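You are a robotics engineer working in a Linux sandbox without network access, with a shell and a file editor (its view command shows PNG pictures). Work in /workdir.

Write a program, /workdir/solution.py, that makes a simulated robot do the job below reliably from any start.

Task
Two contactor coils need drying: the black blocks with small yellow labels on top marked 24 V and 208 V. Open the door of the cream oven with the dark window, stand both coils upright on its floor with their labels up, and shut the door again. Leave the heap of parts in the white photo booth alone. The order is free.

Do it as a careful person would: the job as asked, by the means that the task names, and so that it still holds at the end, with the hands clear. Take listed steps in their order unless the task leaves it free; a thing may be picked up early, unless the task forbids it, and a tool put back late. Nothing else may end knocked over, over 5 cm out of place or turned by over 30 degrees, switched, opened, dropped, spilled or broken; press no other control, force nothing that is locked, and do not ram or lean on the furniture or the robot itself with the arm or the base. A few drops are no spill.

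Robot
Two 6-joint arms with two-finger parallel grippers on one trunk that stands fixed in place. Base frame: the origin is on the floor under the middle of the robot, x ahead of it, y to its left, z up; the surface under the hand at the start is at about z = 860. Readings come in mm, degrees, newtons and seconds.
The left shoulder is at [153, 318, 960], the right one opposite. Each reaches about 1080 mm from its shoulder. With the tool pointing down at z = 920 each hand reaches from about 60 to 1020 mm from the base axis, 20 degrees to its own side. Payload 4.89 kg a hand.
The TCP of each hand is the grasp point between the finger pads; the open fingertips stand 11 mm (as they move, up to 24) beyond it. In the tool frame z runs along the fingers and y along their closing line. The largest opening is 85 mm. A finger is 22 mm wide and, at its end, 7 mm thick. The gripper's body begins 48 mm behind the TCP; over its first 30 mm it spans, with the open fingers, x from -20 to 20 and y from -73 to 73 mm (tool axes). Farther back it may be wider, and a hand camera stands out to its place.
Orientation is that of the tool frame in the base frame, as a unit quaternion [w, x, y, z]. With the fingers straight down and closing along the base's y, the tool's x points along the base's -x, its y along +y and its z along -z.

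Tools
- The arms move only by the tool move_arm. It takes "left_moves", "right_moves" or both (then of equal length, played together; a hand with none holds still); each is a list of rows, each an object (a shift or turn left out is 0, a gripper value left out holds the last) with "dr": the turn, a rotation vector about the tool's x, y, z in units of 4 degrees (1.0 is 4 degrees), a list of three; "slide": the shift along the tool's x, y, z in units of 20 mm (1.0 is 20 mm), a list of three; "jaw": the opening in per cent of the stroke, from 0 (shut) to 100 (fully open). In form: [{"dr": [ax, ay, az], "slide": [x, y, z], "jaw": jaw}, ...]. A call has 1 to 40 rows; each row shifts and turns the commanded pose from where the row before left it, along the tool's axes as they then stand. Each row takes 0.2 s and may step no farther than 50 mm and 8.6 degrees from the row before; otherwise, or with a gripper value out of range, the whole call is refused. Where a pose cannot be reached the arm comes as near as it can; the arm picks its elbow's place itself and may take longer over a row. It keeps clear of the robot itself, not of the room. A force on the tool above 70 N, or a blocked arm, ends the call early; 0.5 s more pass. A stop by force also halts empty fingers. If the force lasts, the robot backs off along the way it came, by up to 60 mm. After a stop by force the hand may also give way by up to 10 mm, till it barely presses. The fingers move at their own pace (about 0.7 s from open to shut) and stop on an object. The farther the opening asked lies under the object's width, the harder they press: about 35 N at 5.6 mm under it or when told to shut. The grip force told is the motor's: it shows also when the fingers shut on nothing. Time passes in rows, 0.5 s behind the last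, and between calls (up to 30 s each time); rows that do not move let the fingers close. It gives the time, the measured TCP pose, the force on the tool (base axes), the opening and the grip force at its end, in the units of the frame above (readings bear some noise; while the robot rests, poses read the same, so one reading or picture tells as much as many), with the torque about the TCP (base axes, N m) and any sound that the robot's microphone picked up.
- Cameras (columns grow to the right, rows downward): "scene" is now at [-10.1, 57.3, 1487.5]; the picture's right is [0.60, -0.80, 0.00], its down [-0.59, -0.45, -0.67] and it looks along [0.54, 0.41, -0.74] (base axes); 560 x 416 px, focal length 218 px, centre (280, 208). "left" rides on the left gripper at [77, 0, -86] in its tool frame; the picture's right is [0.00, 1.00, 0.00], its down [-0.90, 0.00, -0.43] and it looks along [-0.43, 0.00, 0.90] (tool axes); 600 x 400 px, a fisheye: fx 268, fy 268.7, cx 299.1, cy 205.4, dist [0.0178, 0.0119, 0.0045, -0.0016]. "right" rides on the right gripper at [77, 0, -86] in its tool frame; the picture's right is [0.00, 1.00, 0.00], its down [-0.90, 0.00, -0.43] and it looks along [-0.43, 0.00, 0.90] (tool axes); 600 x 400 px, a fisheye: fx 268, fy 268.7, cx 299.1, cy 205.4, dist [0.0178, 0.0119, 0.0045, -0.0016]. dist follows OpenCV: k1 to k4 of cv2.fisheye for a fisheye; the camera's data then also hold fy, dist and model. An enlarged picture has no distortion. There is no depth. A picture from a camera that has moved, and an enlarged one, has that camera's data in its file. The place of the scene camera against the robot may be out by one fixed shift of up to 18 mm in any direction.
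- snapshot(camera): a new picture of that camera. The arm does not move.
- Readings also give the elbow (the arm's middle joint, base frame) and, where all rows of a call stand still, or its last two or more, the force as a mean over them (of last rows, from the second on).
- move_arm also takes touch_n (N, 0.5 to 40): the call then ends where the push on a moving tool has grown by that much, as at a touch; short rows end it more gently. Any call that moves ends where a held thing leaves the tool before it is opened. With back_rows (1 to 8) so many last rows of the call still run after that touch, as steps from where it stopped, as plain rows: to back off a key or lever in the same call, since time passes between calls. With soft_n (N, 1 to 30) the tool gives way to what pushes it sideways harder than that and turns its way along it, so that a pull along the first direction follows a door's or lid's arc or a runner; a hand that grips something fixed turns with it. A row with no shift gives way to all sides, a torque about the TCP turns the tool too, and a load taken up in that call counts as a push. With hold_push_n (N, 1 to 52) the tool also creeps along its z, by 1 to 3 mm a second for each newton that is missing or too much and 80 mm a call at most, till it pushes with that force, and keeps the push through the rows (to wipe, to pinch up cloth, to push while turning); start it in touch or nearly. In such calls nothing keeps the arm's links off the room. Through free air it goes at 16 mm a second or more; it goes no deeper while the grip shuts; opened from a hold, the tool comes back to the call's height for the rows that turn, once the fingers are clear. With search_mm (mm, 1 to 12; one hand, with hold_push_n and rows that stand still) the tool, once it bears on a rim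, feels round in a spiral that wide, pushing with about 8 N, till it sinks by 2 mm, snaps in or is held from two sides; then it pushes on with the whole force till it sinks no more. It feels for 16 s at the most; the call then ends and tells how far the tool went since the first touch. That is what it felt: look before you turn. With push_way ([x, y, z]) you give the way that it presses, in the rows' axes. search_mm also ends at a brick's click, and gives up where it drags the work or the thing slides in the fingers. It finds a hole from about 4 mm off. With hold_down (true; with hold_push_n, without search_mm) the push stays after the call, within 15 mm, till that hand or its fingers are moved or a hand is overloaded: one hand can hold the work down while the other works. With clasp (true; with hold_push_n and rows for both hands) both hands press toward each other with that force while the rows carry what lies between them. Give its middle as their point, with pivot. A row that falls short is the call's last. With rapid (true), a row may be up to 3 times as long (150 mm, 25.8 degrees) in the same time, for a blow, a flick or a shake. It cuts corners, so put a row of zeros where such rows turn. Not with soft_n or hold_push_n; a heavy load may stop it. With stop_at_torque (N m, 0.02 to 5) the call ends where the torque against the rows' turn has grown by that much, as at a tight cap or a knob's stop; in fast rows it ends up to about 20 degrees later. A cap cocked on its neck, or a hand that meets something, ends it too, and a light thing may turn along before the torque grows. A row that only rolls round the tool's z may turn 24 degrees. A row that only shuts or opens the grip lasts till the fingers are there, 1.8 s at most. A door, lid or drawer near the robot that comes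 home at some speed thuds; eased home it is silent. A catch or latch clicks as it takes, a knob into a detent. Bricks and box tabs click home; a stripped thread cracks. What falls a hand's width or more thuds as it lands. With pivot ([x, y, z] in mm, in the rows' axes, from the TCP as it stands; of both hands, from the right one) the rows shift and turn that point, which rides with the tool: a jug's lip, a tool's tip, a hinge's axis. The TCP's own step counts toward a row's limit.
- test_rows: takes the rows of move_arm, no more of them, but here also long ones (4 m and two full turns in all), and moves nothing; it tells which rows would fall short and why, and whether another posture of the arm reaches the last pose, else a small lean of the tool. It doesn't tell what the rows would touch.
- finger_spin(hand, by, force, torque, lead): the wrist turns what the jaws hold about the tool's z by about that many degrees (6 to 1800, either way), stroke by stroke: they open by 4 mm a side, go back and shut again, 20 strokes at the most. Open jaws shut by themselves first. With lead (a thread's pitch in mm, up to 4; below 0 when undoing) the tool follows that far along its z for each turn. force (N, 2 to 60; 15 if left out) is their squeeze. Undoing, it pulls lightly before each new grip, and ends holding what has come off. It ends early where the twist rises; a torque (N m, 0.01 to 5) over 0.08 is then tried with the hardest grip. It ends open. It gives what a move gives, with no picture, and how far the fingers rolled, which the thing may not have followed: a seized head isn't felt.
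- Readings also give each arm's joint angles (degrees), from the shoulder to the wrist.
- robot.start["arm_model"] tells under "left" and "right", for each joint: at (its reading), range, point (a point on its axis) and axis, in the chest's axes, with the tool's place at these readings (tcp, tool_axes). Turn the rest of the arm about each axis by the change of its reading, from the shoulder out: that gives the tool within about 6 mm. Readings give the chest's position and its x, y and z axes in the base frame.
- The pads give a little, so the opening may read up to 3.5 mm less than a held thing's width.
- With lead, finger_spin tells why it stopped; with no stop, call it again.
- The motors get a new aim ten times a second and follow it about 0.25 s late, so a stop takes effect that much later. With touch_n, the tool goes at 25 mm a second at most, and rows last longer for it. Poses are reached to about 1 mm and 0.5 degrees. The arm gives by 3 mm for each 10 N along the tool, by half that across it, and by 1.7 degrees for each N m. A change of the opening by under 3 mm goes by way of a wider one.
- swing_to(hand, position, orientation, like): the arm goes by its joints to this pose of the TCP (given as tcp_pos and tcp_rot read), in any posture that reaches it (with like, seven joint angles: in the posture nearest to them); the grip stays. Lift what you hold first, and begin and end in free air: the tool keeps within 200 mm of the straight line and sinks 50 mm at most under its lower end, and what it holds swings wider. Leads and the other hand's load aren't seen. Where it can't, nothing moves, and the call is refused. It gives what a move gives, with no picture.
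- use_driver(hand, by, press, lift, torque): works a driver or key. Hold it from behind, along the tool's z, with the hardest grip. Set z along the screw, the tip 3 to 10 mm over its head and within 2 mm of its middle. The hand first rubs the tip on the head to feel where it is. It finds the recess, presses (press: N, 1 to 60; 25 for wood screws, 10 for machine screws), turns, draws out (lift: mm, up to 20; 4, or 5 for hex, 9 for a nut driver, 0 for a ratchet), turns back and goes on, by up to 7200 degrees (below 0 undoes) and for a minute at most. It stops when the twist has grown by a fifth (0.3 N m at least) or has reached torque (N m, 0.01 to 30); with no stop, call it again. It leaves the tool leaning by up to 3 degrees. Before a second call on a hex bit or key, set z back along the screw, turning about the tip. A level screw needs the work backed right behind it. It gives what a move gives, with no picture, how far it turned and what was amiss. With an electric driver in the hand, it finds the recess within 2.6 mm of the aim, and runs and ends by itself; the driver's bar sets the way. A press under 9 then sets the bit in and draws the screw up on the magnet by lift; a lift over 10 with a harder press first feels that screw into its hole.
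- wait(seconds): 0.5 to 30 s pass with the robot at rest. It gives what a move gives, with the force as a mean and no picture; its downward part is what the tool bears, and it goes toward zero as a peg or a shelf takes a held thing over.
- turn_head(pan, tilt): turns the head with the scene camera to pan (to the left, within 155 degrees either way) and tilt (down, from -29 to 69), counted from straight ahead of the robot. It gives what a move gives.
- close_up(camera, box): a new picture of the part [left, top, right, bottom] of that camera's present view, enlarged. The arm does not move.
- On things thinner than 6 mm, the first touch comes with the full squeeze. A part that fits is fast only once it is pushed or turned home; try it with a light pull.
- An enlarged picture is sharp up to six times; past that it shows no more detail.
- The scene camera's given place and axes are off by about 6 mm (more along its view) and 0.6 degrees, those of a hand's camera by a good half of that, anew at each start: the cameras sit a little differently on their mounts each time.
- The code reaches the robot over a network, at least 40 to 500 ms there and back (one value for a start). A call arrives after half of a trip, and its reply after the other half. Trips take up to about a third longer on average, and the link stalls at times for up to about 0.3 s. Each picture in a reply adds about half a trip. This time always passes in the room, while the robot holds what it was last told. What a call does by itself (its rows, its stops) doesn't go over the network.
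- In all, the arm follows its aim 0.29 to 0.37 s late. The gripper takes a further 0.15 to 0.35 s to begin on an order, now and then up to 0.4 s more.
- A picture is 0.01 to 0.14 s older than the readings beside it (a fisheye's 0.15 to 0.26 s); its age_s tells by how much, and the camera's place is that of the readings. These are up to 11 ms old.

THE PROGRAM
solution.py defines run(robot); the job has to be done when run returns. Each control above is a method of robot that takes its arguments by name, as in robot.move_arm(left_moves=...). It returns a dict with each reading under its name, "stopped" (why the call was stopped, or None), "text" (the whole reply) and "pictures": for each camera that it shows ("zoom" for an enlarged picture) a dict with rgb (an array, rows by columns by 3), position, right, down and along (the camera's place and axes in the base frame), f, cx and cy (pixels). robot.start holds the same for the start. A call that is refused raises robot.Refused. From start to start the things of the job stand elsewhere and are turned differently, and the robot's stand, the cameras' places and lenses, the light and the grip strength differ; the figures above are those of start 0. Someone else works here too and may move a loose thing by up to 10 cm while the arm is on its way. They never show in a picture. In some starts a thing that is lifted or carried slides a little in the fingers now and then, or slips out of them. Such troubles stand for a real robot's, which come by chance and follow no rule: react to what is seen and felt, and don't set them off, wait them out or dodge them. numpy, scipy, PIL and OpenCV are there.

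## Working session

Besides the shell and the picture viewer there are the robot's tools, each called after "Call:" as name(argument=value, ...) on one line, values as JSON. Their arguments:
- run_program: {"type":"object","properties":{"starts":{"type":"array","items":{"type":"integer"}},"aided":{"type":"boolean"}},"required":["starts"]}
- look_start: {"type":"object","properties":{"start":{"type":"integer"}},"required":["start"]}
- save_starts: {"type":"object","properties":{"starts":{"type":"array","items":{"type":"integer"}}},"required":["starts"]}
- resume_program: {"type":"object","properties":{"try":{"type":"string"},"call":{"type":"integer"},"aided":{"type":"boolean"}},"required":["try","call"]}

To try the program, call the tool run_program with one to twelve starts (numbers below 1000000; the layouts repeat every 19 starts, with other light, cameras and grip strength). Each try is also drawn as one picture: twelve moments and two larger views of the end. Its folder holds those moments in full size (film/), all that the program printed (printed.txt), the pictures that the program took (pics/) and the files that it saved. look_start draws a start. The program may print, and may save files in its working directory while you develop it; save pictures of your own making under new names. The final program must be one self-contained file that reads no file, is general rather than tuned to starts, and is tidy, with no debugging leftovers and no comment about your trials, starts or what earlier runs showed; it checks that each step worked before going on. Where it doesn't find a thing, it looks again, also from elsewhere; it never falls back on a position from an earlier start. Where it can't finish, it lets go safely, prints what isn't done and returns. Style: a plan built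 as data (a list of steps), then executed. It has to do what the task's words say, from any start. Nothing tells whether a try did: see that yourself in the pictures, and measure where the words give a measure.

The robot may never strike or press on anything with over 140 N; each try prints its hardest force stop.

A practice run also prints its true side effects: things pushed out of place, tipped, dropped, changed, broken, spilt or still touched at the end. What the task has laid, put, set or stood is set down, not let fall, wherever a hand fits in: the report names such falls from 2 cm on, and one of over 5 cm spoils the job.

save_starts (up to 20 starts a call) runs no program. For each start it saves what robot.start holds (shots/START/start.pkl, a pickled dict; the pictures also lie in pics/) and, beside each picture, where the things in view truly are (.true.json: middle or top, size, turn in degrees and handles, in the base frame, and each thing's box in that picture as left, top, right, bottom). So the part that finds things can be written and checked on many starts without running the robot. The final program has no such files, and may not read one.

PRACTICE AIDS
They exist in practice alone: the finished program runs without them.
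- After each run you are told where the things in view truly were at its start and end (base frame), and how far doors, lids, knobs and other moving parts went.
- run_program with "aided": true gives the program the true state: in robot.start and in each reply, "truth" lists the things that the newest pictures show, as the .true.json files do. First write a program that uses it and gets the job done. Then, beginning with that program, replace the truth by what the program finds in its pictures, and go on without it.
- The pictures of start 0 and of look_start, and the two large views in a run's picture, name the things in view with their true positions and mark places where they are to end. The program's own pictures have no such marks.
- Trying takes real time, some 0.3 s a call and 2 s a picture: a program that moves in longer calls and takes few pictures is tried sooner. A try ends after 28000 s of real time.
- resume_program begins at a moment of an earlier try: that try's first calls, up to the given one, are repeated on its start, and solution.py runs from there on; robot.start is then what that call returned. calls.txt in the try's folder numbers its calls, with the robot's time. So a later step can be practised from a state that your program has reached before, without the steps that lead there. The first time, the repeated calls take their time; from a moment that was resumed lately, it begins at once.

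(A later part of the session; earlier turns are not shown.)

```bash
cd /workdir && sed -n 800,1377p solution.py | head -330
```

```text
        heading = heading_of(axes[:, 1]) - 90
        pitch = np.degrees(np.arctan2(-axes[2, 2], axes[:, 2] @ level(heading)))
        facing = self.arm.side * self.reply[self.name + "_joint angles"][0]
        return hand_pose(point, facing + wrap(heading - facing), pitch)

    @property
    def aim(self):
        return self.trail[-1]

    @property
    def width(self):
        return self.reply[self.name + "_width"]

    @property
    def force(self):
        return length(np.array(self.reply[self.name + "_wrist_force"]))

    def spheres(self):
        return self.arm.spheres(self.pose, np.clip(self.width, 0, STROKE))

    def send(self, rows, opening=None, **options):
        if opening is not None:
            self.opening = min(opening, STROKE)
            rows[0]["jaw"] = float(100 * self.opening / STROKE)
        self.reply = self.robot.move_arm(**{self.name + "_moves": rows}, **options)
        if self.reply["stopped"] or (self.force < 5 and length(self.place[0] - self.commanded[0]) < 5):
            self.commanded = self.place
        return self.reply["stopped"]

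    def jaw(self, opening):
        self.send([{}], opening)

    def follow(self, poses, step=30.0, opening=None, eased=True, **options):
        """Go through the poses. Returns why the robot stopped on the way, or None."""
        way = []
        for a, b in zip([self.aim, *poses], poses):
            count = int(span(a, b) / step * (1.3 if eased else 1.0)) + 1
            ticks = np.arange(1, count + 1) / count
            if eased:
                ticks = np.append(ticks - 0.3 * np.sin(2 * np.pi * ticks) / (2 * np.pi), 1.0)
            way += [a + t * (b - a) for t in ticks]
        for first in range(0, len(way), 40):
            part, rows = way[first:first + 40], []
            before = point, axes = self.commanded
            for pose in part:
                turn = Rotation.from_matrix(axes.T @ tool_axes(pose)).as_rotvec(degrees=True)
                rows.append({"slide": ((pose[:3] - point) @ axes / 20).tolist(), "dr": (turn / 4).tolist()})
                point, axes = pose[:3], tool_axes(pose)
            try:
                self.commanded = point, axes
                stopped = self.send(rows, opening, **options)
            except self.robot.Refused as refusal:
                self.commanded = before
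                return str(refusal)
            if stopped:
                self.trail += part[:np.argmin(span(np.array(part), self.pose))] + [self.pose]
                return stopped
            self.trail += part
        return None

    def retrace(self, mark, step=12.0):
        """Go back the way the hand came, to that entry of its trail."""
        way, self.trail = self.trail[mark:], self.trail[:mark] + [self.aim]
        self.follow(way[::-1], step=step, eased=False)

    def back_off(self, distance=50.0):
        far = np.flatnonzero(span(np.array(self.trail), self.pose) > distance)
        self.retrace(far[-1] if len(far) else 0)

    def picture(self, target=None, size=0.0):
        """The camera's whole picture, or an enlargement of so many mm around a target."""
        if target is None:
            return self.robot.snapshot(camera=self.name)["pictures"][self.name]
        point, axes = self.place
        local = (target - point) @ axes
        half = size / 2 * self.camera.focal[0] / length(local - self.camera.position)
        limits = np.array(self.camera.usable.shape[::-1])
        middle = np.clip(self.camera.project(local), 20, limits - 20)
        box = np.clip([middle - half, middle + half], 0, limits).round().astype(int)
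        return self.robot.close_up(camera=self.name, box=box.ravel().tolist())["pictures"]["zoom"]


# ---------------------------------------------------------------- getting about and looking round

# Places for the hand's camera, in the oven's frame.
OVEN_EYES = [(-262, -170, 266), (-300, -100, 300)]
CHAMBER_EYES = [(-215, -165, 235), (-200, -70, 190)]
TABLE_EYES = [[(-430, -70, 340), (-430, -420, 340), (-150, -460, 340), (-130, -130, 370)],
              [(-460, -220, 380), (-330, -600, 380), (-160, -330, 400), (-280, -20, 380), (-300, -280, 430)]]


class Workplace:
    """What the robot knows of the table, and how the working hand gets about and looks round."""

    def __init__(self, robot):
        self.robot = robot
        self.hands = [Hand(robot, "left"), Hand(robot, "right")]
        self.hand, self.idle = self.hands
        self.oven = self.grid = self.clutter = None
        self.coils = []

    @property
    def stowed(self):
        return [coil for coil in self.coils if self.oven.holds(coil)]

    @property
    def waiting(self):
        return [coil for coil in self.coils if not self.oven.holds(coil)]

    def room(self, without=None, door=True):
        coils = [coil.grown(3) for coil in self.coils if coil is not without]
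        boxes = self.oven.body() + (self.oven.leaf() if door else []) + coils
        return Room(self.hand.arm, boxes, self.idle.spheres(), self.clutter)

    def move(self, poses, **options):
        """Move the hand, and back off if it meets anything."""
        stopped = self.hand.follow(poses, **options)
        if stopped or self.hand.force > 12 or span(self.hand.pose, self.hand.aim) > 12:
            self.hand.back_off()
            raise Trouble(f"the arm did not get through: {stopped or 'it fell short'}")

    def travel(self, goals, opening):
        """Take the empty hand by a free way to the first of the goals that has one."""
        room = self.room()
        for goal in goals:
            route = room.route(self.hand.aim, goal, max(opening, self.hand.opening))
            if route is not None:
                return self.move(route[1:], opening=opening)
        raise NoWay("no free way for the hand")

    def raise_hands(self):
        for hand in self.hands:
            home = hand_pose([370, -330 * hand.arm.side, 1230], 0, 90)
            if hand is self.hand and self.oven is not None:
                self.travel([home], STROKE)
            elif hand.follow([shifted(hand.aim, max(1200 - hand.aim[2], 0) * UP), home], opening=STROKE):
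                raise Trouble(f"the {hand.name} hand could not be raised")

    def view(self, target=None, size=0.0):
        picture = self.hand.picture(target, size)
        shift = self.hand.place[1] @ self.hand.camera_offset
        return View(picture, shift, np.concatenate([hand.spheres() for hand in self.hands]))

    def face(self, eye, target, heading=0.0):
        """Bring the hand's camera as near the eye as it can go, with the target clear of the fingers."""
        changes = lattice([0, 0, 30, 0, -10], (45, 45, 30, 30, 10), (3, 3, 1, 2, 1))
        changes = changes[np.argsort(length(changes * [1, 1, 1.2, 1.2, 1.5]))]
        eyes, headings = eye + changes[:, :3], self.oven.yaw + heading + changes[:, 3]
        rays = target - eyes
        ahead = np.sum(rays * level(headings), axis=1)
        poses = np.c_[eyes, headings, np.degrees(np.arctan2(-rays[:, 2], ahead)) + 8 + changes[:, 4]]
        poses[:, :3] -= tool_axes(poses) @ self.hand.camera.position
        poses = poses[np.abs(np.sum(unit(rays) * level(headings + 90), axis=1)) < 0.6]
        room = self.room()
        for first in range(0, len(poses), 100):
            batch = poses[first:first + 100]
            roomy = batch[room.gaps(batch, STROKE) > 30]
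            if len(roomy):
                return self.travel(roomy[:3], STROKE)
        raise NoWay("no place for the hand to look from")

    def look(self, eye, target, size=None, heading=0.0):
        self.face(eye, target, heading)
        return self.view() if size is None else self.view(target, size)

    def find_oven(self):
        """Spot the oven with the head's camera, then measure its place with the nearer hand's."""
        for pan, tilt in ((0, 40), (25, 35), (-25, 35), (50, 35), (-50, 35)):
            self.robot.turn_head(pan=pan, tilt=tilt)
            picture = self.robot.snapshot(camera="scene")["pictures"]["scene"]
            scene = View(picture, blocked_by=np.concatenate([hand.spheres() for hand in self.hands]))
            oven, score = spot_oven(scene)
            if score > 0.62:
                break
        else:
            raise Trouble("the oven is not to be seen")
        self.oven = oven
        self.hand, self.idle = sorted(self.hands, key=lambda hand: length(hand.arm.base - oven.point([0, -115, 0])))
        self.calibrate()
        for eye in OVEN_EYES:
            fitted, score = fit_oven(self.look(oven.point(eye), oven.point([0, -150, 125]), 370), oven)
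            if score > 0.62:
                break
        else:
            raise Trouble("the oven's front could not be measured")
        self.oven = fitted
        front, left = table_edges(scene, fitted)
        ticks = np.arange(front + 15, 100, CELL), np.arange(-720, left - 15, CELL), [0.0]
        self.grid = np.stack(np.meshgrid(*ticks, indexing="ij"), axis=-1)[:, :, 0]

    def calibrate(self):
        """Find the camera's true place on the hand from the open fingers, seen against the table."""
        for x, y in ((-380, -200), (-420, -120), (-420, -320)):
            self.face(self.oven.point([x, y, 380]), self.oven.point([x - 60, y, 0]))
            point, axes = self.hand.place
            self.hand.camera_offset, score = camera_offset(self.hand.picture(point, 140), point, axes, STROKE)
            if score > 0.6:
                return
        raise Trouble("the fingers could not be made out in the hand's picture")

    def see_door(self):
        """Measure the door's angle, from the side on which it should stand."""
        swing = min(self.oven.door, 70)
        eye, middle = self.oven.point(OVEN_EYES[0], swing), self.oven.point([0, -130, 125], self.oven.door)
        seen, score = fit_door(self.look(eye, middle, 420, -swing / 2), self.oven)
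        clear = score > (0.28 if seen > 90 and abs(seen - self.oven.door) < 8 else 0.45)
        if clear:
            self.oven.door = max(seen, 0.0)
        return clear

    def see_chamber(self):
        """The coils that stand on the oven's floor, known by their labels."""
        views = [self.look(self.oven.point(eye), self.oven.point([50, -115, 75]), 250) for eye in CHAMBER_EYES]
        tops = lattice([105, -115, OVEN_FLOOR + COIL[2]], (2, 2, 0), (45, 45, 0)).reshape(91, 91, 3)
        guesses = [Box(top - COIL[2] / 2 * UP, np.eye(3), COIL / 2) for top in labels_at(views, self.oven.point(tops))]
        return [fit_coil(views, guess, 0, 90, (3, 2, 1))[0] for guess in guesses[:2]]

    def survey(self):
        """Find both coils, and map what else stands on the table."""
        inside = self.see_chamber() if self.oven.door > 90 else []
        for eyes in TABLE_EYES:
            eyes = eyes + RANDOM.uniform(-15, 15, (len(eyes), 3))
            views = [self.look(self.oven.point(eye), self.oven.point((eye + [-280, -260, 0]) * [0.5, 0.5, 0]))
                     for eye in eyes]
            outside = self.coils_on_table(views, 2 - len(inside))
            if len(inside + outside) == 2:
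                break
        self.coils = inside + outside
        self.clutter = Clutter(views, self.oven, self.grid, outside)
        if len(self.coils) < 2:
            raise Trouble("a coil is not to be seen")

    def coils_on_table(self, views, count):
        """So many dark blocks of a coil's shape and marks, if there are as many, the likeliest first."""
        body, found = self.oven.box(OVEN_WALLS[0]), []
        spots = [spot for spot in dark_spots(views, self.oven.point(self.grid + 12 * UP), 14) if body.distance(spot) > 5]
        fits = [fit_any_coil(views, np.append(spot[:2], TABLE), 15, (5, 3, 2)) for spot in spots]
        for coil, score in sorted(fits, key=lambda fit: -fit[1]):
            if len(found) < count and score > 0.5 and all(other.distance(coil.centre) > 8 for other in found):
                coil, marks = self.find_head(coil) if coil.tilt > 45 else (coil, label_strength(views, coil))
                if marks > 0.12:
                    found.append(coil)
        return found

    def find_head(self, coil):
        """Look at a lying block from above and from both ends. Returns it with its z to the label, and its likeness."""
        views, axis = [], coil.axes[:, 2]
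        for eye in (250 * UP, 210 * UP + 140 * axis, 210 * UP - 140 * axis):
            with suppress(NoWay):
                views.append(self.look(coil.centre + eye, coil.centre, 170, wrap(heading_of(axis) - self.oven.yaw, 180)))
        if not views:
            return coil, 0.0
        fits = [fit_coil(views, Box(coil.centre, coil.axes * [end, 1, end], coil.half), 6, 6, (2, 1)) for end in (1, -1)]
        coil, _ = max(fits, key=lambda fit: fit[1] + 2 * label_strength(views, fit[0]))
        return coil, likeness(views, coil)

    def recheck(self, coil):
        """Update the coil's place from a near view, which has to show it about where it was."""
        view = self.view(coil.centre, 150)
        view.usable[view.cover([other for other in self.coils if other is not coil], 3)] = 0
        seen, score = fit_coil([view], coil, 10, 0, (2, 1.2, 0.8))
        if score < (0.45 if coil.bottom < TABLE + OVEN_FLOOR / 2 else 0.3) or length(seen.centre - coil.centre) > 12:
            raise Trouble("the coil is no longer where it was")
        coil.centre = seen.centre


# ---------------------------------------------------------------- the job

# Where a coil may be set down, in the oven's frame: depth, place across and the hand's heading.
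FIRST_PLACES = list(product((54, 57, 60), (-66, -60), (10, 15, 20, 25, 30, 35)))
SECOND_PLACES = list(product((54, 57, 60), (-158, -150, -142, -134, -126, -118), (-8, 0, 5, 10, 16))) + FIRST_PLACES
LOW_PITCHES = (44, 40, 36)
# Where a coil may be put on the table for a new grasp, in the oven's frame: x, y and the coil's turn.
SPOTS = list(product((-110, -150, -200, -260, -320), (-130, -90, -170, -220), (20, 0, 45, -25, 75)))


class Job(Workplace):
    def __init__(self, robot):
        super().__init__(robot)
        self.grasp = self.load = self.picked_at = None

    # ---- the door

    def clear_doorway(self):
        self.survey()
        for coil in self.waiting:
            if self.oven.door_would_hit(coil):
                self.shift([coil], lambda placed, room: not self.oven.door_would_hit(placed))
        if any(self.oven.door_would_hit(coil) for coil in self.waiting):
            raise Trouble("a coil is in the door's way")

    def open_door(self):
        self.swing_door(DOOR_WIDE)
        self.see_door()
        if self.oven.door < DOOR_WIDE - 8:
            raise Trouble("the door is not wide open")

    def shut_door(self):
        self.swing_door(0.0)
        if not self.see_door() or self.oven.door > 2:
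            raise Trouble("the door is not shut")

    def door_hold(self, start, end):
        """The slant and pitch with which the hand swings the door most freely."""
        room = self.room(door=False)

        def merit(hold):
            poses = [handle_pose(self.oven, swing, *hold) for swing in np.linspace(start, end, 28)]
            gap = room.gaps(np.array([backed(poses[0], 60), *poses, backed(poses[-1], 60)]), 45).min()
            return gap > 3, min(gap, 15) - abs(hold[0] - 15) / 10 - abs(hold[1] - 45) / 5

        hold = max(product((0, 15, 30), (40, 45, 52, 60)), key=merit)
        if not merit(hold)[0]:
            raise Trouble("no room for the hand to swing the door")
        return hold

    def swing_door(self, end):
        """Take the handle and lead it round the hinge, slowly near the catch."""
        near = 5.0
        hold = self.door_hold(self.oven.door, end)
        grip = handle_pose(self.oven, self.oven.door, *hold)
        self.travel([backed(grip, 60)], 45)
        self.move([grip], step=14)
        self.hand.jaw(0)
        try:
            if not 5 < self.hand.width < 16:
                raise Trouble("the fingers missed the handle")
            if self.oven.door < near:
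                self.door_arc(hold, near, 1.5)
            self.door_arc(hold, max(end, near), 4.0)
```

```bash
cd /workdir && sed -n 1130,1377p solution.py
```

```text
            if end < near:
                poses = [handle_pose(self.oven, swing, *hold) for swing in np.arange(near, -1.6, -0.5)]
                self.hand.follow(poses, eased=False, touch_n=14)
                self.oven.door = 0.0
        finally:
            self.hand.jaw(45)
            self.hand.follow([backed(self.hand.aim, 60)], step=20)

    def door_arc(self, hold, end, pace):
        count = int(abs(end - self.oven.door) / pace * 1.4) + 2
        ticks = np.arange(1, count + 1) / count
        swings = self.oven.door + (end - self.oven.door) * (ticks - 0.7 * np.sin(2 * np.pi * ticks) / (2 * np.pi))
        stopped = self.hand.follow([handle_pose(self.oven, swing, *hold) for swing in swings], eased=False)
        self.oven.door = float(np.clip(self.oven.yaw + hold[0] - self.hand.pose[3], 0, 110))
        if stopped or self.hand.width < 5:
            raise Trouble(f"the door did not follow the hand: {stopped or 'the handle slipped out'}")

    # ---- choosing grasps and places

    def grasps(self, coil, pitches, room):
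        """The grasps for which there is room, each with its gap, the best first."""
        found = []
        side = heading_of(coil.axes[:, np.argmin(np.abs(coil.axes[2]))])
        for heading, pitch in product(side + np.arange(-450, 451, 90), pitches):
            if abs(heading) < 240:
                grasp = Grasp(coil, heading, pitch)
                gap = min(room.gap(grasp.way_in, grasp.opening), room.gap([grasp.pose, grasp.lifted], grasp.width))
                if gap >= 1:
                    found.append((gap, grasp))
        return sorted(found, key=lambda f: span(self.hand.aim, f[1].pose) / 500 + f[1].width / 10 - min(f[0], 12))

    def righting_grasps(self, coil, room):
        """The grasps from which the hand can set the coil down with its label up."""
        pitches = (90, 70, 110, 55) if coil.tilt < 45 else (45, 55, 65, 125, 135)
        return [grasp for _, grasp in self.grasps(coil, pitches, room)
                if grasp.width < COIL[2] and 30 < upright_pitch(grasp.load) < 160]

    def insertion(self, load, pitch, room):
        """The freest way into the chamber: its gap, the pose before it, and the pose with the coil on the floor."""
        ways, bonus = [], []
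        for (depth, across, heading), rise in product(SECOND_PLACES if self.stowed else FIRST_PLACES, (1, 25)):
            heading += self.oven.yaw
            rest = resting_pose(load, self.oven.point([depth, across, OVEN_FLOOR]), heading, pitch)
            hover = shifted(rest, HOVER * UP)
            ways.append([*np.linspace(shifted(hover, rise * UP - 95 * level(heading)), hover, 5), rest])
            bonus.append(depth / 2 - rise / 6)
        ways = np.array(ways)
        poses = ways.reshape(-1, 5)
        raised = room.gaps_of(attach(load.spheres(), shifted(poses, 20 * UP))).min(axis=1)
        gaps = np.minimum(room.gaps(poses, COIL[1] + 16), raised).reshape(len(ways), -1).min(axis=1)
        gaps = np.minimum(gaps, room.gaps_of(attach(load.spheres(), ways[:, 0])).min(axis=1))
        best = np.argmax(np.minimum(gaps, 6.5 + gaps / 10) + bonus)
        return gaps[best], ways[best, 0], ways[best, -1]

    def plan_stowing(self, coil, room):
        """A slanted grasp and a low route from it to the chamber's mouth, or None."""
        if coil.tilt > 10:
            return None
        plans, least = [], 6 if coil.bottom < TABLE + OVEN_FLOOR / 2 else 1
        for gap, grasp in self.grasps(coil, LOW_PITCHES, room):
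            if gap >= least and grasp.width == COIL[1]:
                inner_gap, entry, _ = self.insertion(grasp.load, grasp.pose[4], room)
                if inner_gap >= 3:
                    plans.append((min(gap, inner_gap, 10) - abs(grasp.pose[3] - entry[3]) / 50, grasp, entry))
        for _, grasp, entry in sorted(plans, key=lambda plan: -plan[0]):
            below = shifted(entry, min(grasp.lifted[2] - entry[2], 0) * UP)
            route = room.route(grasp.lifted, below, grasp.width, grasp.load)
            if route is not None and max(pose[2] for pose in route) < entry[2] + 25:
                return grasp, route + [entry]
        return None

    def plan_shift(self, coil, wanted, upright):
        """A grasp and a route to a spot before the oven at which the coil is as wanted, or None."""
        room = self.room(without=coil)
        grasps = self.righting_grasps(coil, room) if upright else [g for _, g in self.grasps(coil, (90, 70, 110, 50), room)]
        for (x, y, turn), grasp in product(SPOTS, grasps[:4]):
            pitch = upright_pitch(grasp.load) if upright else grasp.pose[4]
            headings = self.oven.yaw + turn + (90 if grasp.width > COIL[1] else 0) + np.arange(-360, 361, 180)
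            for heading in sorted(headings, key=lambda h: abs(h - grasp.pose[3]))[:2]:
                rest = resting_pose(grasp.load, self.oven.point([x, y, 0]), heading, pitch)
                placed = grasp.load.carried_to(rest)
                if (room.gaps_of(placed.spheres()).min() > 30 and room.gap(way_out(rest, TABLE), grasp.opening) > 8
                        and wanted(placed, room)):
                    route = room.route(grasp.lifted, shifted(rest, CARRY * UP), grasp.width, grasp.load)
                    if route is not None:
                        return grasp, route
        return None

    # ---- handling a coil

    def fetch(self, coil, grasp, route):
        """Take the coil, unless a last look shows that it is no longer there, and carry it along the route."""
        self.travel(grasp.way_in[:1], grasp.opening)
        self.recheck(coil)
        grasp = Grasp(coil, *grasp.pose[3:])
        self.move(grasp.way_in, step=5, eased=False, touch_n=8)
        self.hand.jaw(0)
        if abs(self.hand.width + 1 - grasp.width) > 6:
            self.let_go(grasp.opening)
            raise Trouble("the fingers missed the coil")
        self.coils = [other for other in self.coils if other is not coil]
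        self.grasp, self.load, self.picked_at = grasp, grasp.load, len(self.hand.trail) - 1
        self.carry([grasp.lifted], step=10)
        self.carry(route[1:])

    def carry(self, poses, step=22, **options):
        stopped = self.hand.follow(poses, step=step, **options)
        self.check_grip(stopped)
        if stopped or self.hand.force > 12 or span(self.hand.pose, self.hand.aim) > 12:
            raise Trouble(f"the coil met something on its way: {stopped or 'the arm fell short'}")

    def check_grip(self, stopped):
        if "left the tool" in (stopped or "") or self.hand.width < self.grasp.width - 8:
            self.let_go(self.grasp.width + 18)
            raise Trouble("the coil slipped out of the fingers")

    def see_load(self):
        """Measure how the coil sits in the fingers now."""
        pose = self.hand.pose
        coil = self.load.carried_to(pose)
        (ahead, _, up), score = fit_slide(self.view(coil.centre - 12 * UP, 150), coil, pose[3])
        if score < 0.3 or abs(ahead) > 13 or abs(up) > 18:
            raise Trouble("the coil has slid too far in the fingers")
        self.load = Box(coil.centre + up * UP, coil.axes, coil.half).seen_from(pose)

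    def set_down(self, floor, play):
        """Lower the coil until it touches, and let go."""
        above = self.load.carried_to(self.hand.pose).bottom - floor
        stopped = above > 16 and self.hand.follow([shifted(self.hand.aim, (12 - above) * UP)], step=3, eased=False, touch_n=5)
        if not stopped:
            down = shifted(self.hand.aim, -(min(above, 16) + 18) * UP)
            stopped = self.hand.follow([down], step=1.2, eased=False, touch_n=5)
        self.check_grip(stopped)
        if not stopped:
            raise Trouble("the coil did not touch down")
        self.coils.append(self.load.carried_to(self.hand.pose).settled(floor))
        self.let_go(self.grasp.width + play)

    def let_go(self, opening):
        self.load = None
        self.hand.jaw(opening)
        x, _, z = self.oven.local(self.hand.aim[:3])
        self.move(way_out(self.hand.aim, TABLE + OVEN_FLOOR * (x > 0 and z < 150))[1:], step=14)

    def shift(self, coils, wanted):
        """Stand one of the coils on the table before the oven, or else lay it where it can be stood up."""
        tries = [(coil, wanted, True) for coil in coils]
        tries += [(coil, self.righting_grasps, False) for coil in coils if coil.tilt > 45]
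        for coil, test, upright in tries:
            plan = self.plan_shift(coil, test, upright)
            if plan is not None:
                self.fetch(coil, *plan)
                self.set_down(TABLE, 30)
                return self.coils[-1]
        raise Trouble("no way to move a coil to a better place")

    def stow(self, count):
        """See to it that so many coils stand in the oven."""
        self.survey()
        if len(self.stowed) >= count:
            return
        coils = sorted(self.waiting, key=lambda coil: -self.oven.local(coil.centre)[0])
        for _ in range(3):
            if self.put_in(coils):
                break
            coils = [self.shift(coils, self.plan_stowing)]
        self.coils = self.see_chamber() + self.waiting
        if len(self.stowed) < count:
            raise Trouble("the coil does not stand in the oven")

    def put_in(self, coils):
        """Carry one of the coils into the oven. False if there is no way for any."""
        for coil in coils:
            plan = self.plan_stowing(coil, self.room(without=coil))
            if plan is not None:
                break
        else:
            return False
        self.fetch(coil, *plan)
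        self.see_load()
        gap, entry, rest = self.insertion(self.load, self.grasp.pose[4], self.room())
        if gap < 0:
            raise Trouble("no room in the oven for the coil as it is held")
        self.carry([entry], step=12)
        self.carry([shifted(rest, HOVER * UP)], step=5, eased=False, touch_n=8)
        self.set_down(TABLE + OVEN_FLOOR, 18)
        return True

    def recover(self):
        """After a trouble, set a coil that is still held down at the last place on its way that has room."""
        if self.load is None:
            return
        room, grasp = self.room(), self.grasp
        mark, floor = self.picked_at, grasp.load.carried_to(grasp.pose).bottom
        for index in range(self.picked_at, len(self.hand.trail)):
            pose = self.hand.trail[index]
            coil = grasp.load.carried_to(pose)
            rest = shifted(pose, (TABLE - coil.bottom) * UP)
            if pose[2] < grasp.lifted[2] + 1 and length(pose[:2] - grasp.lifted[:2]) < 1:
                mark, floor = index, grasp.load.carried_to(grasp.pose).bottom
            elif (np.abs(coil.axes[2]).max() > 0.995 and room.gap([pose, rest], grasp.width, grasp.load, floor=0) > 5
                  and room.gap(way_out(rest, TABLE), grasp.opening) > 5):
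                mark, floor = index, TABLE
        self.hand.retrace(mark, step=20)
        try:
            self.set_down(floor, 30 if floor < TABLE + OVEN_FLOOR / 2 else 18)
        finally:
            if self.load is not None:
                self.let_go(grasp.opening)


# Each step: what it is, what does it, and how often it may be tried.
PLAN = [
    ("raise the hands", Job.raise_hands, 2),
    ("find the oven", Job.find_oven, 4),
    ("find the coils and clear the door's way", Job.clear_doorway, 8),
    ("open the door", Job.open_door, 4),
    ("stand the first coil in the oven", partial(Job.stow, count=1), 20),
    ("stand the second coil in the oven", partial(Job.stow, count=2), 20),
    ("shut the door", Job.shut_door, 4),
    ("take the hands away", Job.raise_hands, 3),
]


def succeeds(job, name, step):
    try:
        step(job)
    except (Trouble, job.robot.Refused) as trouble:
        print(f"{name}: {trouble}")
        return False
    return True


def execute(job, plan):
    for number, (name, step, tries) in enumerate(plan):
        for _ in range(tries):
            if succeeds(job, name, step):
                break
            succeeds(job, "let go", Job.recover)
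        else:
            succeeds(job, "take the hands away", Job.raise_hands)
            print("Not done: " + "; ".join(name for name, *_ in plan[number:]))
            return
    print("Done: both coils stand in the oven and its door is shut.")


def run(robot):
    execute(Job(robot), PLAN)
```

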